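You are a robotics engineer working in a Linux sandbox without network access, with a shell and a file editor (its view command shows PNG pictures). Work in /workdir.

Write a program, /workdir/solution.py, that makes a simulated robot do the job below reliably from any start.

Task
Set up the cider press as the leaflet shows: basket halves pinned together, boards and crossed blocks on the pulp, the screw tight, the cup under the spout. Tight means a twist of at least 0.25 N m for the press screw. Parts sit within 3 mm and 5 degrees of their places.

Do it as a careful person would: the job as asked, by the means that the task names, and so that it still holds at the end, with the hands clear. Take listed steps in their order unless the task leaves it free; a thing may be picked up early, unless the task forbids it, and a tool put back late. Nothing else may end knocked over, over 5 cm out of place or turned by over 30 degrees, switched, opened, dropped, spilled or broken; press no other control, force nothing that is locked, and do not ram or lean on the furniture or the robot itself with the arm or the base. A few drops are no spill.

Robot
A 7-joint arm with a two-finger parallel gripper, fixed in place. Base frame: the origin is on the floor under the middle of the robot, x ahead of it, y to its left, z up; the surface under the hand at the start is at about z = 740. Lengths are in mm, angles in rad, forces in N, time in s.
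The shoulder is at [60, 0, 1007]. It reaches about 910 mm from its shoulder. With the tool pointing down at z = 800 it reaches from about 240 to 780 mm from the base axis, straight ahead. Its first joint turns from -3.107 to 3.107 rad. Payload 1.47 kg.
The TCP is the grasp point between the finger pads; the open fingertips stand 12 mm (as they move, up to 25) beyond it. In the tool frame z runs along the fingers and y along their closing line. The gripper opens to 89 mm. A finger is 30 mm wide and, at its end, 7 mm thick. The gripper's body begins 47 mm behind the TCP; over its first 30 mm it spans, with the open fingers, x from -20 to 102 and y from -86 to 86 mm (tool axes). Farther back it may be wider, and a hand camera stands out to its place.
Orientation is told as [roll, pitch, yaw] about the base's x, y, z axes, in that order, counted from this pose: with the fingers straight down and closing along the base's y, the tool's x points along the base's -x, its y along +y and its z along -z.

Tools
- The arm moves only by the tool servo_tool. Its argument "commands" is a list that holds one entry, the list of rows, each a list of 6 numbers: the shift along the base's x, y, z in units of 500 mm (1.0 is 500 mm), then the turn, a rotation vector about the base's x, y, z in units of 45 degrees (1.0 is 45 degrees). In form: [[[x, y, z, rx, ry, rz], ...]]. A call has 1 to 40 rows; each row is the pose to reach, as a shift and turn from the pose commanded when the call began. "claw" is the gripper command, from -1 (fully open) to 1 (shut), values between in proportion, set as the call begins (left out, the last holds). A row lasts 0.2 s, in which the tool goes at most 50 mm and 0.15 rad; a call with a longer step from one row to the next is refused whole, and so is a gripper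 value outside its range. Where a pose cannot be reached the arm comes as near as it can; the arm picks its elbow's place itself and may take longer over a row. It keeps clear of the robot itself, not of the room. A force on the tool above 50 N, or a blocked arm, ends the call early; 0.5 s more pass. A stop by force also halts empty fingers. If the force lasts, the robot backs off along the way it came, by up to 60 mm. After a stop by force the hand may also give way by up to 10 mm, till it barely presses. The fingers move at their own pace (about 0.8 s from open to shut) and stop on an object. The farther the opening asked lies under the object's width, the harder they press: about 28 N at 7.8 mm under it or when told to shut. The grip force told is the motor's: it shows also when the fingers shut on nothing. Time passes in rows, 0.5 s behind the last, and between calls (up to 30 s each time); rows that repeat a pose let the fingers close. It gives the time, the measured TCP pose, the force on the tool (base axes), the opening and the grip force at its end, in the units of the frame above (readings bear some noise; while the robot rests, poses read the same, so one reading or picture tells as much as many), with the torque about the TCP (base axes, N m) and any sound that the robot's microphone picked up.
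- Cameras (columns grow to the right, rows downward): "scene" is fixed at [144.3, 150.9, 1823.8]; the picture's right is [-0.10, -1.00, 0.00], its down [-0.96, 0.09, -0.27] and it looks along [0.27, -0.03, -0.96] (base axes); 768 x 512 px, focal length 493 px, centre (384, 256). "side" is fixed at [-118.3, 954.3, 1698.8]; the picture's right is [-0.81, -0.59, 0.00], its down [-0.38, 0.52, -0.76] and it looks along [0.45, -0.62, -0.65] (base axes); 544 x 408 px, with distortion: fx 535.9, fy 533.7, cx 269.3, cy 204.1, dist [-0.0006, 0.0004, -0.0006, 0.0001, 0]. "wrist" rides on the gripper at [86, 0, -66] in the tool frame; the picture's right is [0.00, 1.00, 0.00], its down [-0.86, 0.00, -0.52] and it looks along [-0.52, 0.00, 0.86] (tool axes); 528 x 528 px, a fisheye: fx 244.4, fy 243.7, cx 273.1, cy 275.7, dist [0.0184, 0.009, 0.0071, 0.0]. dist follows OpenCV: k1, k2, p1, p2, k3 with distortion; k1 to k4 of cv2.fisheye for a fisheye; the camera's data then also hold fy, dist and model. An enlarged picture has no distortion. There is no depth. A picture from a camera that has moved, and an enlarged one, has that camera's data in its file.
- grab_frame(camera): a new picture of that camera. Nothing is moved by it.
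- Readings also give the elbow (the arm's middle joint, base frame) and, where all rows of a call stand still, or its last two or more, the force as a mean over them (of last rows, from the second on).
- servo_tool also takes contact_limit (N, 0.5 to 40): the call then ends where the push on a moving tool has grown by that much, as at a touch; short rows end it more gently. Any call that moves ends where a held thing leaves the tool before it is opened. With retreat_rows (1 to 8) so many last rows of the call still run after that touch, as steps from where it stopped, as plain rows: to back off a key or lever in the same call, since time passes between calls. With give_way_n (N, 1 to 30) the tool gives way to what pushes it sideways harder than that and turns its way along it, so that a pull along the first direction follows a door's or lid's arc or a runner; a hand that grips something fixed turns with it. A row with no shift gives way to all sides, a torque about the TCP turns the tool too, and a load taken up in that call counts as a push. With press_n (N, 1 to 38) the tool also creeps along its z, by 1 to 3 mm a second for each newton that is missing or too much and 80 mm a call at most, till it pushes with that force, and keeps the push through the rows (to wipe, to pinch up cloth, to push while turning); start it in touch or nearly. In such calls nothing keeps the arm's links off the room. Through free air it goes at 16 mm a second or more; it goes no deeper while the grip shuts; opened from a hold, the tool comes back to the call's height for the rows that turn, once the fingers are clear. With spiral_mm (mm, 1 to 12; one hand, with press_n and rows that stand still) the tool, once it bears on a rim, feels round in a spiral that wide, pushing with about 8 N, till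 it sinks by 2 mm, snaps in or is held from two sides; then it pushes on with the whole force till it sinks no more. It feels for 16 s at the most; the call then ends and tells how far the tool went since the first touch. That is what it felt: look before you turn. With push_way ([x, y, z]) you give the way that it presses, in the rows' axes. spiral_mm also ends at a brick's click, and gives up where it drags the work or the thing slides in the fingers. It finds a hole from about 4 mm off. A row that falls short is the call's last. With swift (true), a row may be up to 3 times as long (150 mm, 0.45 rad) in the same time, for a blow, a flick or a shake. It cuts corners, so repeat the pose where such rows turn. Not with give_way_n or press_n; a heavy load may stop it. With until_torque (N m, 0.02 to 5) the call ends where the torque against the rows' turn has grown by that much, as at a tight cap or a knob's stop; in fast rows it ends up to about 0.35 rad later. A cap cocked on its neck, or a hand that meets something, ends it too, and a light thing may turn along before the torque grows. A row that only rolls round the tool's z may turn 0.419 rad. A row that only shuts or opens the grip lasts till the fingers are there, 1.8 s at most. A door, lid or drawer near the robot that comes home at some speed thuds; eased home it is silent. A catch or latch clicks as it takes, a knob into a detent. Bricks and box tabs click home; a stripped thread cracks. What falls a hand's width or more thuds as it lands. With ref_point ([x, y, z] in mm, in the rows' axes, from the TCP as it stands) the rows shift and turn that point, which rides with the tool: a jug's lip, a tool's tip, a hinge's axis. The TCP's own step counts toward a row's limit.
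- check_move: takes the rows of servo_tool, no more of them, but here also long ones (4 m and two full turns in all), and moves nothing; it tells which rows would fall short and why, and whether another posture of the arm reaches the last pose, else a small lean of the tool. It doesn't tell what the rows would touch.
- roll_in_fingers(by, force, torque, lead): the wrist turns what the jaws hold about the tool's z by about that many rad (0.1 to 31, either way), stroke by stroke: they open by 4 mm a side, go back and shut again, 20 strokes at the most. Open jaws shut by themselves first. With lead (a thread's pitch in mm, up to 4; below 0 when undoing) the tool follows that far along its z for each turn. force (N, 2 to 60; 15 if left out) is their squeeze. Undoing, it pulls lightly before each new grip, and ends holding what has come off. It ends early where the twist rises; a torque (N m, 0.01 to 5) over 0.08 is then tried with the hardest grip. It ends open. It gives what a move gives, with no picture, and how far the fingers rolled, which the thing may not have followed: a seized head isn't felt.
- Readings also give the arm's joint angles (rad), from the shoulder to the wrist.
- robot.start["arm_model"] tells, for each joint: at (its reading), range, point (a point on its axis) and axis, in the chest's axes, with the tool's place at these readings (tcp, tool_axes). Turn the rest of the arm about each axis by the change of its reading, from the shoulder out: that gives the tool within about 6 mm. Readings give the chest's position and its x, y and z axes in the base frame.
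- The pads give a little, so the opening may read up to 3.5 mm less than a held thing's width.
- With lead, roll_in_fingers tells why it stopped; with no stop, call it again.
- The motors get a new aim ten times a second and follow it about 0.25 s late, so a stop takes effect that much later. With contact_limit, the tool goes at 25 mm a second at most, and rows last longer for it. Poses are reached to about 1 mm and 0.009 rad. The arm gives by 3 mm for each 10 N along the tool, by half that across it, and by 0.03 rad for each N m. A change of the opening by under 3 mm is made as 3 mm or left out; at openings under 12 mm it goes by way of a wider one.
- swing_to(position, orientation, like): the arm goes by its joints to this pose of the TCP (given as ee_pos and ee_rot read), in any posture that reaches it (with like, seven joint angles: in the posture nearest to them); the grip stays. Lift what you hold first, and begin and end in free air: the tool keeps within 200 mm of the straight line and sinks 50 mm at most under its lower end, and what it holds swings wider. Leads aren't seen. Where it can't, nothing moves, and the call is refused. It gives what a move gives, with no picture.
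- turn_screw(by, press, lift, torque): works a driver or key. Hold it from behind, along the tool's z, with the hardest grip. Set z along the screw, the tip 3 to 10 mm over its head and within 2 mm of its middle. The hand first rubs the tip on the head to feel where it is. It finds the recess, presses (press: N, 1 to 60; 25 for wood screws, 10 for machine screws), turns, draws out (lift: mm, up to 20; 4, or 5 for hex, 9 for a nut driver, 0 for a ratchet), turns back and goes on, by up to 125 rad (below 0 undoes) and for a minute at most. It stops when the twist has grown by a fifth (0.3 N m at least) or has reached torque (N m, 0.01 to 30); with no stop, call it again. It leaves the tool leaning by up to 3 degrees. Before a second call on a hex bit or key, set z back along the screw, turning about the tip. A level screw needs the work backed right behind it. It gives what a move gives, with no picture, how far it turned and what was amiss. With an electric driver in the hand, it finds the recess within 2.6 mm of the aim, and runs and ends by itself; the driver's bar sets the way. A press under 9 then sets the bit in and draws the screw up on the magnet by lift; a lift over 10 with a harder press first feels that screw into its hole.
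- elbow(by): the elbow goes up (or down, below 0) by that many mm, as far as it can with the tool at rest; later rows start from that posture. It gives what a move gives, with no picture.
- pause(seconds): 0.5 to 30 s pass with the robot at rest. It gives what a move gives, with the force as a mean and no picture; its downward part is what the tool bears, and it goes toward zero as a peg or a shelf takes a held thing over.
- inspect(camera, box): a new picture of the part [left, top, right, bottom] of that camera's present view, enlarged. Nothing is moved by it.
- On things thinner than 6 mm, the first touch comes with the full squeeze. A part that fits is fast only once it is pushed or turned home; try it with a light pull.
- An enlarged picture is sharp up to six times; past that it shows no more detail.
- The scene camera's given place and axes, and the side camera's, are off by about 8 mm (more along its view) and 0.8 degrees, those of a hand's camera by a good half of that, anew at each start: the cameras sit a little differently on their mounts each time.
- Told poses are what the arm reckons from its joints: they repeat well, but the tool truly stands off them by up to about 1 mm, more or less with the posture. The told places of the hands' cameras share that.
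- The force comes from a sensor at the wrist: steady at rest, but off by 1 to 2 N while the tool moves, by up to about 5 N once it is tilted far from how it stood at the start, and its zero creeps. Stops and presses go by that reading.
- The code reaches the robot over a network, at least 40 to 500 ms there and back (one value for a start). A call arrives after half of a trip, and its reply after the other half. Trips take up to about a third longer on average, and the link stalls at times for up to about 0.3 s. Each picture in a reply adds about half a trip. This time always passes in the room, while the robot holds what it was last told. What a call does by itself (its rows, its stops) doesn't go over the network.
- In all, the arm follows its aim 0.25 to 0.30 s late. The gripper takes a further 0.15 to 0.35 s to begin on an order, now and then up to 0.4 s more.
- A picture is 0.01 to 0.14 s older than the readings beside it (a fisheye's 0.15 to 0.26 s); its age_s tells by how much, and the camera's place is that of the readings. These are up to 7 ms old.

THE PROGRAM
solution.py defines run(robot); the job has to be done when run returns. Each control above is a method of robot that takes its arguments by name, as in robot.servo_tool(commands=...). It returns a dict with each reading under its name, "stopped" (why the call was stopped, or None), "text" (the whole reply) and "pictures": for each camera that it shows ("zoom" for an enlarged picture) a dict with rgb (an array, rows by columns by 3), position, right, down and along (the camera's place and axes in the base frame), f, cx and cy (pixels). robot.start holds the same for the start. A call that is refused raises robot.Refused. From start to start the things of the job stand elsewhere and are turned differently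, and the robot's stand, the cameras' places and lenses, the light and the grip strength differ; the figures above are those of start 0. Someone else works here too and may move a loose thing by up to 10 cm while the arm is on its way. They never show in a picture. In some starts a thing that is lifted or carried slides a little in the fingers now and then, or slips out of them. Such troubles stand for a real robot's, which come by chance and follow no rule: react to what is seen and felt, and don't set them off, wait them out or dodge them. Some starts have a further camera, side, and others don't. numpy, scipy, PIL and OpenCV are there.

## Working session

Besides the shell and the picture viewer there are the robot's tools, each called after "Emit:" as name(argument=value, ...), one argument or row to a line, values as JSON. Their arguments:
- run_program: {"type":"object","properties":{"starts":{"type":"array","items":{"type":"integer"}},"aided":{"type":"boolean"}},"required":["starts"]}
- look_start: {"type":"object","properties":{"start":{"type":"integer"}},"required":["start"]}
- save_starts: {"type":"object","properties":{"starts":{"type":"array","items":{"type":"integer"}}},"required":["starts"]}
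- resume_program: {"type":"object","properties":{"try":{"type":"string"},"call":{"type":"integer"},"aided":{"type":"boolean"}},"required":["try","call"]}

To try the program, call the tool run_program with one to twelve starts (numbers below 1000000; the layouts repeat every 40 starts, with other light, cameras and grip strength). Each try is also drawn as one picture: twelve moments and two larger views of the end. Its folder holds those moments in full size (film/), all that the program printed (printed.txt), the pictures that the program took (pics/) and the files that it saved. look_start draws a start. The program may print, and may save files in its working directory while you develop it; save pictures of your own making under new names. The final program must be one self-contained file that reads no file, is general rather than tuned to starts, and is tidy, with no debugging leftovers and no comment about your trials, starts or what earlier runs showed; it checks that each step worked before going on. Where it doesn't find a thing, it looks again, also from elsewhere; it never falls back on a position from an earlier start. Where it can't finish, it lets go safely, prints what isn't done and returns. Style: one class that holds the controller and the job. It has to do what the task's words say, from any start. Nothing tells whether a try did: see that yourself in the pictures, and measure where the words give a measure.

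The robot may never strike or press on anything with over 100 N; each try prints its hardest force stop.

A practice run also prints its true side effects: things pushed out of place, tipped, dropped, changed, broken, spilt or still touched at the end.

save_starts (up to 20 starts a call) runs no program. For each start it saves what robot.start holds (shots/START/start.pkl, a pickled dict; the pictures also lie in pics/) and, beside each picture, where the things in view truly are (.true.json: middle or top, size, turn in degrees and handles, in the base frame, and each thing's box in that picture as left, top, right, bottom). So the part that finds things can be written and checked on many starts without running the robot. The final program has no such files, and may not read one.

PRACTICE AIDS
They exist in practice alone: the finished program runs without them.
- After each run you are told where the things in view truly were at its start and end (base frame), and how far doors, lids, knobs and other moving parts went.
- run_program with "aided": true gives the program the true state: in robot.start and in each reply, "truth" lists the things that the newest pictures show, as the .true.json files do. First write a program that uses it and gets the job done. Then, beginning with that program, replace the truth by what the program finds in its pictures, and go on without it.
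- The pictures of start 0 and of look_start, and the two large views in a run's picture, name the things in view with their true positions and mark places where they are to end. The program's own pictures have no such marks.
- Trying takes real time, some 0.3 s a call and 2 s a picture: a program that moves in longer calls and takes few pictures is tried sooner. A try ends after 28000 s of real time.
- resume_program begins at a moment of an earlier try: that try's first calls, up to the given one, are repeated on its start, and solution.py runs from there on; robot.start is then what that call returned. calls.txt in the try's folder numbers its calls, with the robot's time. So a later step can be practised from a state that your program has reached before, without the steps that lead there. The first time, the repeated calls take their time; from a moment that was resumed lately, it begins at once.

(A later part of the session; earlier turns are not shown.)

```bash
cd /workdir; sed -n 1,430p src/5_job.py
```

```text
# ---------------------------------------------------------------- the robot and the job

class Setback(Exception):
    """A step did not go as planned; near tells where to look for what has gone missing."""

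    def __init__(self, what, near=None):
        super().__init__(what)
        self.near = near


class CiderPress:
    def __init__(self, robot):
        self.robot, start = robot, robot.start
        model, chest = start["arm_model"], np.array(start["chest position"])
        self.model = Record(
            at=np.array(model["at"]), limits=np.array(model["range"]), points=model["point"] + chest,
            axes=unit(np.array(model["axis"])),
            tool=pose_of(Rotation.from_matrix(np.transpose(model["tool_axes"])).as_matrix(), model["tcp"] + chest))
        self.base = self.model.points[0]
        self.tool = np.eye(4)
        self.held = None
        self.note(start)
        self.opening = self.gap
        self.lens = view_of(start["pictures"]["wrist"])
        self.correction = np.eye(4)
        self.stand = None
        self.things = []
        self.failed_grips = []
        self.steps = leaflet_steps()
        self.tight = False
        self.furniture = [obstacle(box(-2000, 2000, -2000, 2000, -50, 0, step=2000), shift(z=BENCH_Z)),
                          obstacle(drum(55, 0, 310), shift(*self.base[:2], BENCH_Z))]

    # ------------------------------------------------------------ the arm's geometry

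    def forward(self, joints):
        """Tool poses for rows of joint angles, with a point on each joint's axis and that axis."""
        chain, points, axes = np.tile(np.eye(4), (len(joints), 1, 1)), [], []
        for angles, point, axis in zip((joints - self.model.at).T, self.model.points, self.model.axes):
            points.append(chain[:, :3] @ [*point, 1])
            axes.append(chain[:, :3, :3] @ axis)
            link = np.tile(np.eye(4), (len(joints), 1, 1))
            link[:, :3, :3] = Rotation.from_rotvec(angles[:, None] * axis).as_matrix()
            link[:, :3, 3] = point - link[:, :3, :3] @ point
            chain = chain @ link
        return chain @ self.model.tool, np.stack(points, axis=1), np.stack(axes, axis=1)

    def inverse(self, tools):
        """Joint angles with the elbow up for each tool pose, and how awkward they are (inf: out of reach)."""
        tools = np.array(tools)
        wrist = tools[:, :3, 3] - 200 * tools[:, :3, 2] - self.base
        bearing = np.arctan2(wrist[:, 1], wrist[:, 0])
        yaw = np.arctan2(-tools[:, 1, 0] - tools[:, 0, 1], tools[:, 1, 1] - tools[:, 0, 0])
        joints = np.outer(bearing, [1, 0, 0, 0, 0, 0, 1]) + [0, 0.2, 0, 1.9, 0, 1.05, pi]
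        joints[:, 6] -= yaw
        low, high = self.model.limits.T + [[0.1], [-0.1]]
        low[2:], high[2:] = [0, 0.62, -2.4, 0.1, -9], [0, 3.1, 2.4, 2.9, 19]
        for _ in range(22):
            reached, points, axes = self.forward(joints)
            angles = Rotation.from_matrix(tools[:, :3, :3] @ reached[:, :3, :3].transpose(0, 2, 1)).as_rotvec()
            miss = np.c_[tools[:, :3, 3] - reached[:, :3, 3], 300 * angles]
            slopes = np.dstack([np.cross(axes, reached[:, None, :3, 3] - points), 300 * axes])
            slopes[:, 2] = 0
            step = np.linalg.solve(slopes @ slopes.transpose(0, 2, 1) + 30 * np.eye(7), slopes @ miss[..., None])
            joints = np.clip(joints + step[..., 0] / np.maximum(1, np.abs(step).max(axis=1) / 0.5), low, high)
        joints[:, 6] = (joints[:, 6] + pi) % (2 * pi) - pi
        roll = np.abs(joints[:, 6])
        strain = (2 * ramp(roll, 2.2, 2.85) ** 2 + ramp(joints[:, 3], 1.0, 0.6) ** 2
                  + ramp(joints[:, 3], 2.8, 3.1) ** 2 + ramp(joints[:, 5], 0.6, 0.1) ** 2
                  + ramp(np.abs(joints[:, 4]), 0.8, 2.0) ** 2)
        return joints, np.where((norm(miss, axis=1) < 0.5) & (roll < 2.85), strain, np.inf)

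    def within_reach(self, tool):
        """The nearest pose that the arm reaches easily, going from that one toward the middle of its range."""
        outward = (tool[:3, 3] - self.base) * [1, 1, 0]
        way = (400 - norm(outward)) * unit(outward)
        tools = [shift(*share * way) @ tool for share in np.linspace(0, 1, 12)]
        joints, _ = self.inverse(tools)
        misses = norm(self.forward(joints)[0] - tools, axis=(1, 2))
        return tools[np.argmax((misses < 0.5) & (joints[:, 3] > 0.78) & (joints[:, 3] < 2.85))]

    def obstacles(self, without=None):
        things = [self.stand, *self.things] if self.stand else []
        return self.furniture + [obstacle(SHAPES[t.kind], t.pose) for t in things
                                 if t is not without and t is not self.held]

    def room(self, joints, gap, obstacles, load=()):
        """How far hand, arm and load stay from each obstacle (columns) in each posture (rows), up to 40 mm."""
        tools, axles, _ = self.forward(joints)
        hand = hand_shape(round(gap))
        carried = np.vstack([hand.points, np.reshape(load, (-1, 3)), [[0, 0, -190], [0, 0, -250]]])
        forearm = axles[:, 3:4] + np.linspace(0, 1, 6)[:, None] * (axles[:, 4:5] - axles[:, 3:4])
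        points = np.hstack([carried @ tools[:, :3, :3].transpose(0, 2, 1) + tools[:, None, :3, 3], forearm])
        margins = np.r_[hand.margins, np.zeros(len(load)), 55, 60, np.full(6, 75)]
        room = np.full((len(joints), len(obstacles)), 40.0)
        points = points.astype(np.float32)
        squares = (points ** 2).sum(axis=2)
        for column, body in enumerate(obstacles):
            distances = squares - points @ np.float32(2 * body.middle) + np.float32(body.middle @ body.middle)
            rows, near = np.nonzero(distances < np.float32(body.radius + margins + 40) ** 2)
            for first in range(0, len(rows), 20000):
                r, n = rows[first:first + 20000], near[first:first + 20000]
                np.minimum.at(room[:, column], r, depth_outside(points[r, n], body.solids) - margins[n])
        return room

    # ------------------------------------------------------------ moving

    def note(self, reply):
        """Takes in the readings of a reply. They are noisy, so a tool pose that agrees with them is kept."""
        self.joints, self.gap = np.array(reply["joint angles"]), reply["finger_gap"]
        self.force = np.array(reply["ft_force"])
        read = pose_of(Rotation.from_euler("xyz", reply["ee_rot"]).as_matrix(), reply["ee_pos"]) @ TOOL_DOWN
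        way, angle = apart(read, self.tool)
        if reply["stopped"] or way > 1.5 or angle > 0.008:
            self.tool = read
        if self.held:
            self.held.pose = self.tool @ self.held.in_hand
        return reply

    def follow(self, poses, **options):
        """Runs the tool through the poses, one a row. Tells whether it got through without a stop."""
        for first in range(0, len(poses), 40):
            chunk = poses[first:first + 40]
            rows = [[*(p[:3, 3] - self.tool[:3, 3]) / 500, *untwist(p @ inv(self.tool))[3:] / (pi / 4)] for p in chunk]
            self.tool = chunk[-1]
            reply = self.note(self.robot.servo_tool(commands=[np.round(rows, 6).tolist()], **options))
            if reply["stopped"] or apart(self.tool, chunk[-1])[0] > 4: dbg("   stop", str(reply["stopped"])[:50], "of", len(rows), six(inv(chunk[-1]) @ self.tool), self.force)  #D
            if self.held and (self.gap < self.held.grip_gap - 4 or "left the tool" in str(reply["stopped"])):
                lost, self.held = self.held, None
                self.forget([lost])
                raise Setback(f"the {lost.kind} has slipped out", self.tool[:3, 3])
            if reply["stopped"]:
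                return False
        return apart(self.tool, poses[-1])[0] < 8

    def line(self, goal, step=20.0, **options):
        return self.follow(paced([self.tool, goal], step) + [goal], **options)

    def set_opening(self, opening):
        if abs(opening - self.opening) > 1:
            self.opening = opening
            self.follow([self.tool] * 4, claw=float(np.clip(1 - (opening + 0.4) / 44.6, -1, 1)))

    def route(self, goal):
        """Tool poses of a way to the goal, by the joints and over whatever lies between."""
        load = apply(self.held.in_hand, outline_of(SHAPES[self.held.kind], 1e4 * X)[::3, :3]) if self.held else ()
        obstacles, routes = self.obstacles(), []
        far = norm(goal[:2, 3] - self.tool[:2, 3]) > 110
        for height in BENCH_Z + np.array([0, 170, 230, 290, 350, 410, 470])[int(far):]:
            stops = [shift(z=height - p[2, 3]) @ p if p[2, 3] < height else None for p in (self.tool, goal)]
            stops = [self.tool, *[self.within_reach(p) for p in stops if p is not None], goal]
            joints, _ = self.inverse(stops)
            joints[0, 6] += 2 * pi * round((self.joints[6] - joints[0, 6]) / (2 * pi))
            if stops[1] is not goal and stops[1][2, 3] > self.tool[2, 3] and self.tool[2, 3] < height:
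                joints[1, 6] += 2 * pi * round((joints[0, 6] - joints[1, 6]) / (2 * pi))
            path = np.vstack([np.linspace(a, b, int(norm((b - a) * [30, 25, 0, 20, 12, 12, 6])) + 1, endpoint=False)
                              for a, b in zip(joints, joints[1:])] + [joints[-1]])
            tools = self.forward(path)[0]
            room = self.room(path, self.gap, obstacles, load)
            wanted = np.minimum(*[room[k] + 0.15 * norm(tools[:, :3, 3] - tools[k, :3, 3], axis=1)[:, None]
                                  for k in (0, -1)])
            spare = (room - np.minimum(wanted, 28)).min()
            if room.min() >= min(3, room[0].min() - 1, room[-1].min() - 1):
                routes.append((spare, [self.tool, *tools[1:-1], goal], room.min(axis=1)))
                if spare > -4:
                    break
        if not routes:
            raise Setback("no free way for the arm")
        if spare < -4: dbg("   route", height, round(spare), len(path))  #D
        return max(routes, key=lambda route: route[0])[1:]

    def travel(self, goal):
        tools, room = self.route(goal)
        airy = np.flatnonzero(room[1:-1] > 39) + 1
        legs = [tools]
        if abs(self.joints[2]) > 0.3 and len(airy) and not self.held:
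            legs = [tools[:airy[0] + 1], tools[airy[0]:]]
        for leg in legs:
            if leg is not legs[0]:
                self.swing(leg[0])
            if not self.follow(paced(leg, 35 if self.held else 48) + leg[-1:]):
                raise Setback("the arm was stopped on its way")
        if abs(self.joints[2]) > 0.6: dbg("   joints", self.joints - self.inverse([goal])[0][0])  #D

    def swing(self, goal):
        """Brings the elbow back up, which drifts aside in the course of the rows."""
        angles = Rotation.from_matrix((goal @ TOOL_DOWN)[:3, :3]).as_euler("xyz")
        try:
            self.note(self.robot.swing_to(position=goal[:3, 3].tolist(), orientation=angles.tolist(),
                                          like=self.inverse([goal])[0][0].tolist()))
        except self.robot.Refused:
            dbg("   swing refused")  #D
            pass

    # ------------------------------------------------------------ looking

    def frame_around(self, things):
        """The part of the hand camera's picture that holds the things."""
        self.lens.pose = self.tool @ CAMERA_MOUNT @ self.correction
        pixels = project(self.lens, np.vstack([apply(t.pose, points_of(SHAPES[t.kind])) for t in things]))
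        return np.clip([pixels.min(axis=0) - 14, pixels.max(axis=0) + 14], 95, 445).astype(int)

    def picture(self, corners=None):
        """A view from the hand camera, enlarged to the corners where they are given."""
        if corners is None:
            view = view_of(self.robot.grab_frame(camera="wrist")["pictures"]["wrist"], self.correction)
            self.lens.grey = view.grey
        else:
            reply = self.robot.inspect(camera="wrist", box=np.ravel(corners).tolist())
            view = view_of(reply["pictures"]["zoom"], self.correction)
            view.grey = self.lens.grey
        self.tool = view.told @ inv(CAMERA_MOUNT)
        hand = hand_shape(round(self.gap))
        view.hand = [planes @ inv(self.tool) for planes in hand.solids]
        view.hand_corners = [apply(self.tool, corners) for corners in hand.corners]
        keep(self, view)  #D
        return view

    def look(self, *things):
        """A view from the hand camera, enlarged around the things where some are given."""
        corners = self.frame_around(things) if things else np.zeros((2, 2))
        return self.picture(corners if np.diff(corners, axis=0).min() > 25 else None)

    def close_ups(self, view, thing):
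        """The enlarged tiles of the view just taken that show the thing."""
        first, last = np.searchsorted(TILE_EDGES[1:-1], self.frame_around([thing]) + [[10], [-10]])
        cells = list(product(*map(range, first, last + 1)))
        for cell in cells:
            if cell not in view.tiles:
                view.tiles[cell] = self.picture([TILE_EDGES[list(cell)] - 2, TILE_EDGES[np.add(cell, 1)] + 2])
        return [view.tiles[cell] for cell in cells]

    def vantage(self, point, yaw, slant, distance):
        """A tool pose whose camera looks at the point; yaw counts from the point's bearing, slant from the plumb."""
        bearing = np.arctan2(*(point - self.base)[1::-1])
        camera = shift(*point) @ turn((bearing + yaw) * Z) @ turn(-slant * Y) @ TOOL_DOWN @ turn(pi / 2 * Z)
        return self.within_reach(camera @ shift(z=-distance) @ inv(CAMERA_MOUNT))

    def solids(self, near, without=()):
        """The solids of the things around a pose, which may hide what stands there."""
        return [planes @ inv(t.pose) for t in [self.stand, *self.things]
                if id(t) not in map(id, without) and apart(t.pose, near)[0] < 330 for planes in SHAPES[t.kind].solids]

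    def best_fit(self, form, starts, views, **options):
        return max((fit(form, pose, views, **options) for pose in starts), key=lambda found: found.quality,
                   default=Record(quality=0.0))

    def find_stand(self, views):
        middle = self.base + [390, 150, 0]
        found = max((self.best_fit(SHAPES["stand"], sightings(SHAPES["stand"], view, middle, 600, cell=5, count=3),
                                   [view], reach=10) for view in views), key=lambda found: found.quality)
        dbg("stand", found.quality)  #D
        if found.quality > 0.35:
            self.stand = Record(kind="stand", pose=found.pose)
        return found.quality > 0.35

    def calibrate(self, views):
        """Finds how the camera truly sits on the hand, from views of the stand."""
        form, play = SHAPES["stand"], np.r_[ON_SURFACE, 6, 6, 6, 0.02, 0.02, 0.02]
        singles = [fit(form, self.stand.pose, [view], reach=10) for view in views]
        scans = [scan(v, visible_edges(v, form, s.pose, []), s.pose, 1.5) for v, s in zip(views, singles)]
        start, drift = self.stand.pose, np.r_[np.zeros(6), untwist(self.correction)]
        frame = shift(*start[:3, 3])
        for width in (None, None, 3.0, 2.0, 1.5, 1.0, 1.0):
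            rows, offsets, weights = [], [], []
            for view, single, scanned in zip(views, singles, scans):
                if width:
                    scanned = scan(view, visible_edges(view, form, self.stand.pose, []), self.stand.pose, width)
                    offset, weight = nearest_edges(scanned)
                else:
                    seen = apply(view.pose @ inv(view.told @ self.correction), scanned.points)
                    modelled = apply(self.stand.pose @ inv(single.pose), scanned.points)
                    offset, weight = ((seen - modelled) * scanned.normals).sum(axis=1), np.ones(len(seen))
                rows.append(np.c_[leverage(scanned, frame), -leverage(scanned, view.pose)])
                offsets.append(offset)
                weights.append(weight)
            drift += solve(np.vstack(rows), np.hstack(offsets), np.hstack(weights), play, drift, (width or 15) / 3)
            self.stand.pose = frame @ twist(drift[:6]) @ inv(frame) @ start
            for view in views:
                view.pose = view.told @ twist(drift[6:])
        self.correction = twist(drift[6:])
        shares = [np.mean(np.abs(offset) < 0.6) for offset in offsets]
        dbg("calibration", drift[6:9], drift[9:] * 1000, np.array(shares), np.array([s.quality for s in singles]))  #D
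        return min(shares) > 0.5

    def find_furniture(self, view):
        """Finds the bench, and with it the wall at its end, and the leaflets that stand on it."""
        middle, ahead = self.stand.pose[:3, 3], self.ahead
        yaw = np.arctan2(ahead[1], ahead[0])
        form, corner = SHAPES["bench"], middle - 300 * ahead - 450 * np.cross(Z, ahead)
        bench = self.best_fit(form, sightings(form, view, corner, 250, (yaw - 0.3, yaw + 0.3), 5), [view], reach=8)
        if bench.quality > 0.25:
            self.furniture.append(obstacle(box(0, 900, -300, -12, 0, 1200, step=300), bench.pose))
        form = SHAPES["leaflet"]
        starts = sightings(form, view, middle + 170 * ahead, 260, (yaw - 0.4, yaw + 0.4), 5)
        leaflet = self.best_fit(form, [p for p in starts if (p[:3, 3] - middle) @ ahead > 60], [view], reach=8)
        if leaflet.quality > 0.3:
            self.furniture += [obstacle(form, leaflet.pose @ shift(y=y)) for y in (0, 440)]
        dbg("bench", bench.quality, untwist(bench.pose), "leaflet", leaflet.quality, untwist(inv(bench.pose) @ leaflet.pose))  #D

    def vacant(self, kind, pose):
        """Whether a thing can stand there without running into another."""
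        others = self.solids(pose, [t for t in self.things if t.kind == "rack" and kind in ("pin", "screw")])
        points = apply(pose, 0.9 * points_of(SHAPES[kind]) + 0.1 * MIDDLES[kind])
        return not others or np.mean(depth_outside(points, others) < -1) < 0.08

    def candidates(self, kind, view, middle):
        """Poses about the middle where a thing of that kind may be."""
        racks = [t.pose @ spin for t in self.things if t.kind == "rack" for spin in spins(2)]
        placed = [self.stand.pose @ spot.pose for spot in self.spots(kind) if spot.tries and not spot.thing]
        if kind == "pin":
            return placed + [rack @ shift(x, 0, 40) for rack in racks for x in (-65, -10)]
        rest = LYING_SCREW if kind == "screw" else np.eye(4)
        yaws = (0, 2 * pi if kind == "screw" else 0.01 if kind in ROUND else 2 * pi / SYMMETRY[kind])
        poses = sightings(moved(rest, SHAPES[kind]), view, middle, 330, yaws, 3, 6 + PARTS[kind])
        poses = [pose @ rest for pose in poses if self.vacant(kind, pose @ rest)]
        return placed + poses + [rack @ shift(60) for rack in racks if kind == "screw"]

    def refit(self, kind, pose, views, reach=6.0, without=(), rise=0.02):
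        """Fits a thing that rests on something, whose height is known to within the rise."""
        others = self.solids(pose, without)
        if kind == "screw" and not upright(pose):
            return fit(SHAPES[kind], pose, views, others, np.array([20, 0.5, 20, 0.3, 0.01, 0.2]), reach,
                       pose @ shift(z=110) @ turn((np.arctan2(*pose[2, 1::-1]) - pi / 2) * Z))
        play = np.r_[ON_SURFACE[:2], rise, ON_SURFACE[3:5], 5e-5 if kind in ROUND else 0.5]
        return fit(SHAPES[kind], pose, views, others, play, reach)

    def missing(self):
        return [kind for kind, count in PARTS.items() if sum(t.kind == kind for t in self.things) < count]

    def in_sight(self, thing, view):
        """Whether most of a thing shows in the part of the view that can be enlarged."""
        points = apply(thing.pose, points_of(SHAPES[thing.kind]))
        pixels = project(view, points)
        shown = ((pixels > TILE_EDGES[0]) & (pixels < TILE_EDGES[-1])).all(axis=1)
        shown &= ~hidden(points + Z, view.pose[:3, 3], view.hand + self.solids(thing.pose, [thing]))
        return shown.mean() > 0.6

    def check_loose(self, view, middle, radius):
        """Forgets the loose things about the middle that are not where they were. Tells whether all are."""
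        loose = [t for t in self.loose() if norm((t.pose[:3, 3] - middle)[:2]) < radius and self.in_sight(t, view)]
        gone = []
        for thing in loose:
            found = self.refit(thing.kind, thing.pose, [view], 5, [thing])
            if found.quality < 0.6 or displacement(thing, found.pose) > 3:
                found = self.refit(thing.kind, thing.pose, self.close_ups(view, thing), 8, [thing], 1)
                dbg("   doubt", thing.kind, round(found.edges, 2), round(found.colour, 2), found.count, six(inv(thing.pose) @ found.pose), err(thing))  #D
                if found.quality < 0.48:
                    gone.append(thing)
                else:
                    thing.pose = shift(z=(thing.pose - found.pose)[2, 3] * upright(thing.pose)) @ found.pose
        self.forget(gone)
        return not gone

    def forget(self, things):
        self.things = [t for t in self.things if id(t) not in map(id, things)]
        for spot in self.spots():
            if id(spot.thing) in map(id, things):
                spot.thing = None

    def spots(self, kind=None):
        return [spot for name, spots in self.steps for spot in spots if kind in (None, name)]

    def loose(self, kind=None):
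        """The things that are neither at a place on the press nor in the hand."""
        taken = [self.held, *[spot.thing for spot in self.spots()]]
        return [t for t in self.things if kind in (None, t.kind) and id(t) not in map(id, taken)]

    def spot_missing(self, view, point):
        """Looks in the view just taken for the missing things; each has to pass in the enlarged tiles."""
        for kind in self.missing():
            turns = [turn(k * pi / 9 * Z) for k in range(3 if kind == "screw" else 1)]
            rough = [self.refit(kind, pose, [view], 7) for pose in self.candidates(kind, view, point)]
            for guess in sorted(rough, key=lambda guess: -guess.quality * (0.4 + 0.6 * guess.alone)):
                thing = Record(kind=kind, pose=guess.pose)
                if kind not in self.missing() or guess.quality < 0.25 or not self.in_sight(thing, view):
                    continue
                found = max((self.refit(kind, guess.pose @ spin, self.close_ups(view, thing), 5) for spin in turns),
                            key=lambda found: found.quality)
                thing.pose = found.pose
                cand(thing, guess, found)  #D
                if found.quality > 0.62 and self.vacant(kind, found.pose):
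                    self.things.append(thing)

    def search(self, point, yaw):
        """Looks down at that part of the bench for things that have gone and for missing ones."""
        self.travel(self.vantage(point, yaw, 0, 450))
        view = self.look()
        all_tiles(self, view, point)  #D
        self.check_loose(view, point, 330)
        self.spot_missing(view, point)

    def find_missing(self, near=None):
        """Looks for the missing things: first near that point, then over the whole bench, each time from elsewhere."""
        middle, left = self.stand.pose[:3, 3], np.cross(Z, self.ahead)
        lookouts = [(middle + x * self.ahead + y * left, yaw) for x, y, yaw in (
            (-70, 200, -pi / 2), (-70, -200, pi / 2), (-200, 0, pi / 2), (-150, 330, -pi / 2), (-150, -330, pi / 2),
            (80, 250, pi), (80, -250, pi), (-100, 150, pi / 2), (-100, -150, -pi / 2))]
        if near is not None:
            lookouts.insert(0, (np.r_[near[:2], BENCH_Z], np.copysign(pi / 2, (middle - near) @ left)))
        for point, yaw in lookouts:
            if self.missing():
                self.search(point, yaw)
        dbg("missing", self.missing())  #D

    def survey(self):
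        """Finds the stand, the camera's true place, the furniture and all parts."""
        if not self.find_stand([view_of(p) for name, p in self.robot.start["pictures"].items() if name != "side"]):
            for bearing in (0.0, 0.8, -0.5, 1.4):
                self.travel(self.vantage(apply(turn(bearing * Z), [500, 0, BENCH_Z]), pi / 2, 0, 480))
                if self.find_stand([self.look()]):
                    break
            else:
                raise Setback("the press stand was not found")
        for _ in range(3):
            self.travel(self.vantage(self.stand.pose[:3, 3], pi / 2, 0, 470))
            wide = self.look()
            self.find_stand([wide])
            close = [self.look(self.stand)]
            for yaw, slant, distance in ((1.0, 0.6, 300), (pi, 0.6, 300), (-1.0, 0.6, 300), (-pi / 2, 0, 330)):
                self.travel(self.vantage(apply(self.stand.pose, [0, 0, 100]), yaw, slant, distance))
                close.append(self.look(self.stand))
            if self.calibrate(close):
                break
        spout = self.stand.pose[:3, 0]
        self.ahead = spout * np.sign(spout @ (self.stand.pose[:3, 3] - self.base))
        wide.pose = wide.told @ self.correction
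        self.find_furniture(wide)
        self.find_missing()
```

```bash
cd /workdir; sed -n 430,850p src/5_job.py
```

```text
        self.find_missing()
        self.mark_work_area()

    def mark_work_area(self):
        """The part of the bench that the press's things span."""
        points = np.vstack([apply(t.pose, SHAPES[t.kind].edges[::5, :3]) for t in [self.stand, *self.things]
                            if t.kind != "screw"])
        self.work_area = solid(points[:, :2], 0, 2000).solids[0]

    def check_stand(self, view):
        """Fits the stand in the view, and takes its new place over where it has been pushed."""
        found = fit(SHAPES["stand"], self.stand.pose, [view], self.solids(self.stand.pose, [self.stand]), reach=5)
        dbg("   press", round(found.quality, 2), found.count, six(inv(self.stand.pose) @ found.pose))  #D
        if found.count > 120 and found.quality < 0.4:
            raise Setback("the press is not where it was")
        if found.count > 120 and displacement(self.stand, found.pose) > 5:
            change = found.pose @ inv(self.stand.pose)
            for thing in [self.stand, *[spot.thing for spot in self.spots() if spot.thing]]:
                thing.pose = change @ thing.pose
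            raise Setback("the press has been pushed")
        return found.pose

    def review(self):
        """Looks down on the press, and measures against the stand where each part on it lies."""
        self.set_opening(88)
        self.travel(self.vantage(self.stand.pose[:3, 3] - 20 * self.ahead, pi, 0, 450))
        view = self.look(self.stand, *[spot.thing for spot in self.spots() if spot.thing])
        view.pose = self.stand.pose @ inv(self.check_stand(view)) @ view.pose
        for step, (kind, spots) in enumerate(self.steps):
            for thing in [spot.thing for spot in spots if spot.thing]:
                found = self.refit(kind, thing.pose, [view], 4, [thing])
                if step >= self.begun() or found.quality < .5 or displacement(thing, found.pose) > 1.5: dbg("   review", kind, round(found.quality, 2), found.count, six(inv(thing.pose) @ found.pose), err(Record(kind=kind, pose=found.pose)))  #D
                if found.quality > 0.45:
                    thing.pose = found.pose
                elif step >= self.begun() and kind != "screw":
                    self.forget([thing])
                    raise Setback(f"the {kind} is not in its place", thing.pose[:3, 3])

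    def track(self, thing, view, reach=6.0, rise=0.02):
        """Fits a resting thing anew. Tells how far it lies from where it was thought to be."""
        found = self.refit(thing.kind, thing.pose, [view], reach, [thing], rise)
        dbg("   track", thing.kind, round(found.edges, 2), round(found.colour, 2), found.count, six(inv(thing.pose) @ found.pose))  #D
        if found.quality < 0.4:
            self.forget([thing])
            raise Setback(f"the {thing.kind} is not where it was", thing.pose[:3, 3])
        change, thing.pose = displacement(thing, found.pose), found.pose
        return change

    def fit_in_hand(self, view, pose):
        """Fits the held thing, which may have slid down between the pads or swung about their middle."""
        closing = self.tool[:3, 1]
        across = unit(np.cross(closing, Z))
        frame = pose_of(np.c_[across, closing, np.cross(across, closing)], apply(self.tool, [0, 0, fingertip(self.gap) - 7]))
        return fit(SHAPES[self.held.kind], pose, [view], (), IN_FINGERS, 6, frame)

    def track_held(self):
        """Follows the held thing where it has slid in the fingers."""
        thing = self.held
        thing.pose = self.tool @ thing.in_hand
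        view = self.look(thing)
        found = self.fit_in_hand(view, self.tool @ thing.in_hand @ inv(thing.bias))
        dbg("   held", round(found.edges, 2), round(found.colour, 2), found.count, six(inv(self.tool) @ found.pose @ thing.bias @ inv(thing.in_hand)), self.gap, hand_err(self, found.pose @ thing.bias))  #D
        if found.quality > 0.35:
            thing.in_hand = inv(self.tool) @ found.pose @ thing.bias
        thing.pose = self.tool @ thing.in_hand

    # ------------------------------------------------------------ taking and placing

    def grip_costs(self, grips, paths, gaps, obstacles, limit):
        """What each grip costs on its path of tool poses: inf out of reach or without room.

        Room is checked in the order of the cost so far, and only up to the limit's number of good grips.
        """
        joints, strain = self.inverse(np.reshape(paths, (-1, 4, 4)))
        joints, strain = joints.reshape(len(paths), -1, 7), strain.reshape(len(paths), -1).max(axis=1) + grips
        costs = np.full(len(paths), np.inf)
        for k in np.argsort(strain)[:np.isfinite(strain).sum()]:
            room = self.room(joints[k], gaps[k], obstacles).min(axis=0)
            if room.min() > 0.3:
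                costs[k] = strain[k] + np.sum(2 * ramp(room, 3.5, 0) + 0.3 * ramp(room, 25, 5))
                if np.isfinite(costs).sum() >= limit:
                    break
        return costs

    def way_out(self, thing):
        """The offsets by which a thing is lifted."""
        if thing.kind == "cup" and norm(apply(inv(self.stand.pose), thing.pose[:3, 3]) - [135, 0, 16]) < 25:
            return WAY_IN["cup"][::-1] @ self.stand.pose[:3, :3].T
        return np.array([Z * (60 if upright(thing.pose) and thing.kind in ("pin", "screw") else 35)])

    def way_in(self, kind, spot):
        """The offsets by which a thing comes to the spot. A board passes the rim of the basket where that stands."""
        ways = WAY_IN[kind] @ (self.stand.pose @ spot.pose if kind == "board" else self.stand.pose)[:3, :3].T
        for half in self.spots("basket half"):
            if kind == "board" and half.thing and half.pose[0, 0] * spot.pose[0, 0] > 0:
                ways[:-1, :2] += (half.thing.pose - self.stand.pose)[:2, 3]
        return ways

    def take_costs(self, thing, grips, obstacles, limit=60):
        """What each grip costs for taking the thing. A flat view of it is inexact, so a low camera costs more."""
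        tools = [thing.pose @ grip.tool for grip in grips]
        paths = [[tool, tool @ shift(z=-35), tool @ shift(z=-70), shift(*self.way_out(thing)[-1]) @ tool]
                 for tool in tools]
        costs = [grip.cost + 1.5 * ramp((tool @ CAMERA_MOUNT - tool)[2, 3], 62, 10)
                 + sum(kind == thing.kind and norm(failed - grip.tool) < 3 for kind, failed in self.failed_grips)
                 for grip, tool in zip(grips, tools)]
        return self.grip_costs(costs, paths, [g.opening for g in grips], obstacles, limit)

    def best_put(self, thing, grips, costs, targets, ways, spot=None):
        """Of the grips at these costs and the target poses, the best pair for setting the thing down."""
        pairs = list(product(np.flatnonzero(np.isfinite(costs)), targets))
        if not pairs:
            return Record(cost=np.inf)
        paths = [[shift(*way) @ target @ grips[k].tool for way in [0 * Z, 45 * Z, *ways[:2]]] for k, target in pairs]
        if spot and thing.kind == "pin":
            for path, (k, target) in zip(paths, pairs):
                path += [target @ shift(z=z) @ turn(-prong_side(grips[k]) * PIN_LEAN * X) @ grips[k].tool
                         for z in (25, 40)]
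        totals = self.grip_costs([costs[k] for k, _ in pairs], paths, [grips[k].opening - 3 for k, _ in pairs],
                                 self.obstacles(thing), 25)
        k, target = pairs[np.argmin(totals)]
        return Record(cost=totals.min(), thing=thing, grip=grips[k], target=target, ways=ways, spot=spot)

    def plans(self, thing, spots, obstacles=None):
        """For each spot on the press, the best way to bring the thing there in one grip."""
        grips = grips_of(thing)
        costs = self.take_costs(thing, grips, obstacles or self.obstacles())
        return [self.best_put(thing, grips, costs, [self.stand.pose @ spot.pose @ s for s in spins(SYMMETRY[thing.kind])],
                              self.way_in(thing.kind, spot), spot) for spot in spots]

    def place_for(self, thing, spot):
        """The pose at the spot that is the nearest for the thing."""
        target = self.stand.pose @ spot.pose
        if thing.kind in ROUND + ("screw",):
            return target @ turn(untwist(inv(target) @ thing.pose)[5] * Z)
        return min((target @ spin for spin in spins(SYMMETRY[thing.kind])), key=lambda pose: displacement(thing, pose))

    def nudge(self, spot):
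        """A plan that lifts the thing at the spot a little and sets it right."""
        thing, grips = spot.thing, grips_of(spot.thing)
        costs = self.take_costs(thing, grips, self.obstacles())
        return self.best_put(thing, grips, costs, [self.place_for(thing, spot)], np.array([4 * Z]), spot)

    def built_up(self, kind):
        """The obstacles that the press will be when a thing of that kind has its turn."""
        last = max(k for k, step in enumerate(self.steps) if step[0] == kind)
        return [obstacle(SHAPES[name], self.stand.pose @ spot.pose) for name, spots in self.steps[:last] for spot in spots]

    def stopover(self, thing, spots):
        """A plan that sets the thing down on a free part of the bench, from where one grip gets it to a spot."""
        grips, others = grips_of(thing), self.obstacles(thing)
        costs = self.take_costs(thing, grips, self.obstacles())
        rest = np.eye(4)
        if thing.kind == "screw":
            rest = LYING_SCREW @ turn((pi - np.arctan2(*thing.pose[2, 1::-1])) * Z)
        points = apply(rest, SHAPES[thing.kind].edges[:, :3])
        middle = (points.min(axis=0) + points.max(axis=0)) / 2 * [1, 1, 0]
        later = others + self.built_up(thing.kind)
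        grid = np.array([[x, y, BENCH_Z + 10] for x in range(-300, 800, 20) for y in range(-600, 900, 20)])
        grid = grid[depth_outside(grid, [self.work_area]) < -20]
        space = depth_outside(grid, [s for body in later[1:] for s in body.solids]) - norm((points - middle)[:, :2], axis=1).max()
        merit = np.minimum(space, 60) - 0.2 * np.abs(norm((grid - self.base)[:, :2], axis=1) - 450)
        merit += 0.3 * np.minimum(norm(grid - self.stand.pose[:3, 3], axis=1), 300)
        merit[space < 6] = -np.inf
        for _ in range(4):
            if np.isinf(merit.max()) or np.isinf(costs.min()):
                break
            centre = grid[np.argmax(merit)]
            merit[norm(grid - centre, axis=1) < 70] = -np.inf
            options = []
            for spin in spins(8 if SYMMETRY[thing.kind] < 3 or thing.kind == "screw" else 1):
                there = Record(kind=thing.kind, pose=shift(*centre[:2], BENCH_Z) @ spin @ shift(*-middle) @ rest)
                turns = spins(1 if thing.kind == "screw" else SYMMETRY[thing.kind])
                plan = self.best_put(thing, grips, costs, [there.pose @ t for t in turns], [40 * Z, 12 * Z])
                if np.isfinite(plan.cost):
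                    plan.cost += min(p.cost for p in self.plans(there, spots, later + [obstacle(SHAPES[thing.kind], there.pose)]))
                    options.append(plan)
            best = min(options, key=lambda plan: plan.cost, default=Record(cost=np.inf))
            if np.isfinite(best.cost):
                return best
        return Record(cost=np.inf)

    def choose(self, kind, spots):
        """The next move toward filling the spots: of the best assignment, the harder half first."""
        loose = self.loose(kind)
        if not loose:
            raise Setback(f"a {kind} was not found")
        table = [self.plans(thing, spots) for thing in loose]
        options = [[table[row][column] for column, row in enumerate(rows)]
                   for rows in permutations(range(len(loose)), len(spots))] or table
        best = min(options, key=lambda plans: sum(min(plan.cost, 20) for plan in plans))
        direct = [plan for plan in best if np.isfinite(plan.cost)]
        if direct:
            return max(direct, key=lambda plan: plan.cost)
        for thing in loose:
            plan = self.stopover(thing, spots)
            if np.isfinite(plan.cost):
                return plan
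        raise Setback(f"no grip was found for the {kind}")

    def walled_in(self, thing):
        """Whether the press, once built up, will leave no good grip on the thing."""
        obstacles = self.furniture + [obstacle(SHAPES[t.kind], t.pose) for t in (self.stand, thing)]
        return self.take_costs(thing, grips_of(thing), obstacles + self.built_up(thing.kind), 10).min() > 6

    def take(self, plan):
        thing, grip, nudging = plan.thing, plan.grip, plan.spot and plan.spot.thing is plan.thing
        self.set_opening(grip.opening)
        above, was = thing.pose @ grip.tool @ shift(z=-70), thing.pose
        if not nudging:
            self.travel(self.within_reach(shift(z=max(0, BENCH_Z + 165 - above[2, 3])) @ above))
            if not self.check_loose(self.look(), was[:3, 3], 220) or displacement(thing, was) > 8:
                raise Setback(f"something has been moved near the {thing.kind}", was[:3, 3])
        self.travel(thing.pose @ grip.tool @ shift(z=-70))
        for back in (35, 0):
            if self.track(thing, self.look(thing), 5) > 8:
                raise Setback(f"the {thing.kind} has been moved", was[:3, 3])
            if not self.line(thing.pose @ grip.tool @ shift(z=-back), 8, contact_limit=6):
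                raise Setback(f"the fingers met something on their way to the {thing.kind}", was[:3, 3])
        if nudging:
            self.track(thing, self.look(thing), 3)
            plan.target = thing.pose @ inv(was) @ plan.target
        self.set_opening(-1)
        if abs(self.gap - grip.width + 1.5) > 4.5:
            raise Setback(f"the fingers missed the {thing.kind}", was[:3, 3])
        view = self.look(thing)
        self.track(thing, view, 3)
        ways = plan.ways if nudging else self.way_out(thing)
        thing.way_back = Record(thing=thing, grip=grip, target=thing.pose, ways=ways[::-1], spot=None)
        self.held, thing.grip_gap, thing.in_hand = thing, self.gap, inv(self.tool) @ thing.pose
        thing.bias = inv(self.fit_in_hand(view, thing.pose).pose) @ thing.pose
        dbg("   bias", self.gap, six(thing.in_hand @ thing.bias @ inv(thing.in_hand)), err(thing), hand_err(self, thing.pose, True))  #D
        if nudging:
            plan.spot.thing = None
        if not self.carry([shift(*way) @ thing.pose for way in ways], 10, 15):
            raise Setback(f"the {thing.kind} did not come up")

    def carry(self, poses, step, limit):
        """Takes the held thing through these poses, as far as it gets without a touch."""
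        tools = [self.tool, *[pose @ inv(self.held.in_hand) for pose in poses]]
        return self.follow(paced(tools, step) + tools[-1:], contact_limit=limit)

    def lower(self, plan, attempt):
        """Brings the held thing in along its way and down onto its place."""
        aside = SEARCH[attempt] @ self.stand.pose[:3, :3].T
        poses = [shift(*way + aside) @ plan.target for way in [*plan.ways, -0.8 * Z]]
        second = min(1, len(plan.ways) - 1)
        self.carry(poses[second:second + 1], 8, 5)
        self.track_held()
        self.carry(poses[second:], 3, 4)

    def insert_pin(self, plan, attempt):
        """Leans the pin, so that the prong under the camera goes in first and draws its eye to the right distance."""
        target, near, pin = plan.target, prong_side(plan.grip), plan.thing
        self.carry([shift(z=max(0, 36 + (target - pin.pose)[2, 3])) @ pin.pose, target @ shift(0, -26 * near, 40)], 8, 5)
        self.track_held()
        view = self.look(*[Record(kind="pin", pose=target @ shift(x, y, -8)) for x, y in oblong(-16, 16, -16, 16)])
        eyes = []
        for half in (spot.thing for spot in self.spots("basket half")):
            eye = min(EYES, key=lambda eye: norm(apply(half.pose, eye) - target[:3, 3]))
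            found = fit(SHAPES[half.kind], half.pose, [view], self.solids(half.pose, [half]), AT_JOINT, 3,
                        shift(*apply(half.pose, eye)))
            dbg("   half", round(found.edges, 2), round(found.colour, 2), found.count, apply(found.pose, eye) - apply(half.pose, eye))  #D
            eyes.append(apply(inv(target) @ (found.pose if found.quality > 0.4 else half.pose), eye))
        back, front = sorted(eyes, key=lambda eye: eye[1])
        plan.target = target @ shift(*(back + front)[:2] / 2) @ turn(np.arctan2(*(front - back)[:2] * [-1, 1]) * Z)
        half_span = norm(front - back) / 2
        dbg("   eyes", back, front)  #D
        target = plan.target @ shift(y=1.2 * (0, 1, -1, 0, 2, -2)[attempt])

        def prong(side, height, lean):
            return target @ shift(0, side * half_span, height) @ turn(-near * lean * X) @ shift(0, -side * 12, 24)

        if self.carry([prong(near, 12, PIN_LEAN), prong(near, 6, PIN_LEAN)], 8, 4) and \
                self.carry([prong(near, -2, PIN_LEAN), prong(-near, 24 * np.sin(PIN_LEAN) - 2, PIN_LEAN),
                            prong(-near, -2, 0), prong(-near, -5, 0)], 1.5, 4):
            self.carry([prong(-near, -25.5, 0) @ shift(y=near * np.clip(half_span - 12, -0.5, 0.5))], 3, 6)

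    def put(self, plan):
        """Sets the held thing down at its target, and lets go once it is down."""
        thing, start = plan.thing, shift(*plan.ways[0]) @ plan.target
        if displacement(thing, start) > 20:
            self.travel(start @ inv(thing.in_hand))
            self.track_held()
            if plan.spot:
                self.check_stand(self.look())
        for attempt in range(len(SEARCH)):
            (self.insert_pin if plan.spot and thing.kind == "pin" else self.lower)(plan, attempt)
            self.track_held()
            short = (thing.pose - plan.target)[2, 3]
            dbg("   short", round(short, 1), self.force, err(thing))  #D
            if short < (4.5 if thing.kind == "screw" else 3) and displacement(thing, plan.target) < 9:
                break
        else:
            raise Setback(f"the {thing.kind} did not go down into its place")
        self.release(plan.grip.opening - 3)
        thing.pose = pose_of(plan.target[:3, :3], [*thing.pose[:2, 3], plan.target[2, 3]])
        if plan.spot:
            plan.spot.thing = thing
            plan.spot.tries += 1
        self.line(shift(z=45) @ self.tool, 10)

    def release(self, opening):
        self.held = None
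        self.set_opening(opening)

    def carry_out(self, plan):
        dbg("grip", plan.thing.kind, six(plan.grip.tool @ TOOL_DOWN), plan.grip.opening, plan.cost, "to", six(plan.spot.pose if plan.spot else plan.target), "NUDGE %.1f" % displacement(plan.thing, plan.target) if len(plan.ways) == 1 and plan.thing.kind != "pin" else "")  #D
        self.failed_grips.append((plan.thing.kind, plan.grip.tool))
        self.take(plan)
        self.put(plan)
        self.failed_grips.pop()
        if plan.spot:
            self.review()
        else:
            self.track(plan.thing, self.look(plan.thing))

    def tip_height(self, screw):
        """Measures how high the tip of the screw stands on the press."""
        self.track_turned(screw, self.look(screw))
        return (screw.pose - self.stand.pose)[2, 3]

    def track_turned(self, screw, view):
        """Fits the screw on the axis of the press, whatever its height and its turn."""
        starts = [self.stand.pose @ shift(z=z) @ turn(k * pi / 12 * Z) for z in (149, 155, 162) for k in range(4)]
        found = self.best_fit(SHAPES["screw"], starts, [view], others=self.solids(screw.pose, [screw]),
                              play=np.array([0.5, 0.5, 5, 5e-5, 5e-5, 0.3]), reach=3)
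        dbg("   screw", found.quality, six(inv(self.stand.pose) @ found.pose), err(Record(kind="screw", pose=found.pose)))  #D
        if found.quality < 0.45:
            raise Setback("the screw does not stand in the nut")
        screw.pose = found.pose

    def tighten(self, screw):
        """Turns the screw down by its knob until it is tight."""
        grips = [self.stand.pose @ shift(z=106 + fingertip(54)) @ spin @ TOOL_DOWN for spin in spins(24)]
        joints, strain = self.inverse([shift(z=162) @ grip for grip in grips])
        grip = grips[np.argmin(strain + np.abs(joints[:, 6]))]
        self.set_opening(68)
        self.travel(shift(z=195) @ grip)
        if not self.line(shift(z=self.tip_height(screw)) @ grip, 8, contact_limit=5):
            raise Setback("the fingers met something on their way to the knob")
        for _ in range(4):
            reply = self.note(self.robot.roll_in_fingers(by=31, force=20, torque=0.5, lead=3))
            dbg("   roll", reply["stopped"], reply["fingers rolled"], reply["ee_pos"])  #D
            self.opening = self.gap
            if reply["stopped"]:
                break
        self.line(shift(z=40) @ self.tool, 10)
        self.tight = "torque" in str(reply["stopped"]) and self.tip_height(screw) < TIGHT_TIP + 4
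        if not self.tight:
            raise Setback("the screw did not come tight")
        self.review()

    def back_off(self):
        """Frees the hand after a setback: puts what it holds back where it was taken, and rises."""
        if self.held:
            self.carry([shift(z=20) @ self.held.pose], 8, 10)
            self.put(self.held.way_back)
        else:
            self.set_opening(max(self.opening, self.gap + 8 * (self.opening < 0)))
            self.line(self.tool @ shift(z=-35), 8, contact_limit=10)

    def begun(self):
        """The number of the last step that has been begun."""
        return max([k for k, (_, spots) in enumerate(self.steps) if any(spot.thing for spot in spots)], default=0)

    def next_step(self):
        """Does the next thing that the leaflet asks for. Tells whether there was any."""
        checkpoint(self)  #D
        for step, (kind, spots) in enumerate(self.steps):
            for spot, thing in product(spots, self.loose(kind)):
                if not spot.thing and displacement(thing, self.place_for(thing, spot)) < 12:
                    spot.thing = thing
            for spot in spots:
                if (spot.thing and step >= self.begun() and kind not in ("pin", "screw") and spot.tries < 4
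                        and displacement(spot.thing, self.place_for(spot.thing, spot)) > TOLERANCE
                        and np.isfinite((plan := self.nudge(spot)).cost)):
                    self.carry_out(plan)
                    return True
            if free := [spot for spot in spots if not spot.thing]:
                self.carry_out(self.choose(kind, free))
                return True
            if kind == "screw" and not self.tight:
                self.tighten(spots[0].thing)
                return True
        return False

    def assemble(self):
        setback = None
        for _ in range(8):
            try:
                if setback:
                    self.back_off()
                    self.find_missing(setback.near)
                while self.next_step():
                    pass
                return
            except Setback as trouble:
                dbg("SETBACK", trouble)  #D
                if "not found" in str(trouble): return  #D
                setback = trouble

    def run(self):
        self.survey()
        for kind, spots in dict(self.steps[2:]).items():
            for thing in [t for t in self.things if t.kind == kind and self.walled_in(t)]:
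                plan = self.stopover(thing, spots)
                if np.isfinite(plan.cost):
                    self.carry_out(plan)
        self.assemble()


def run(robot):
    debug_run(robot); return  #D
    CiderPress(robot).run()
```

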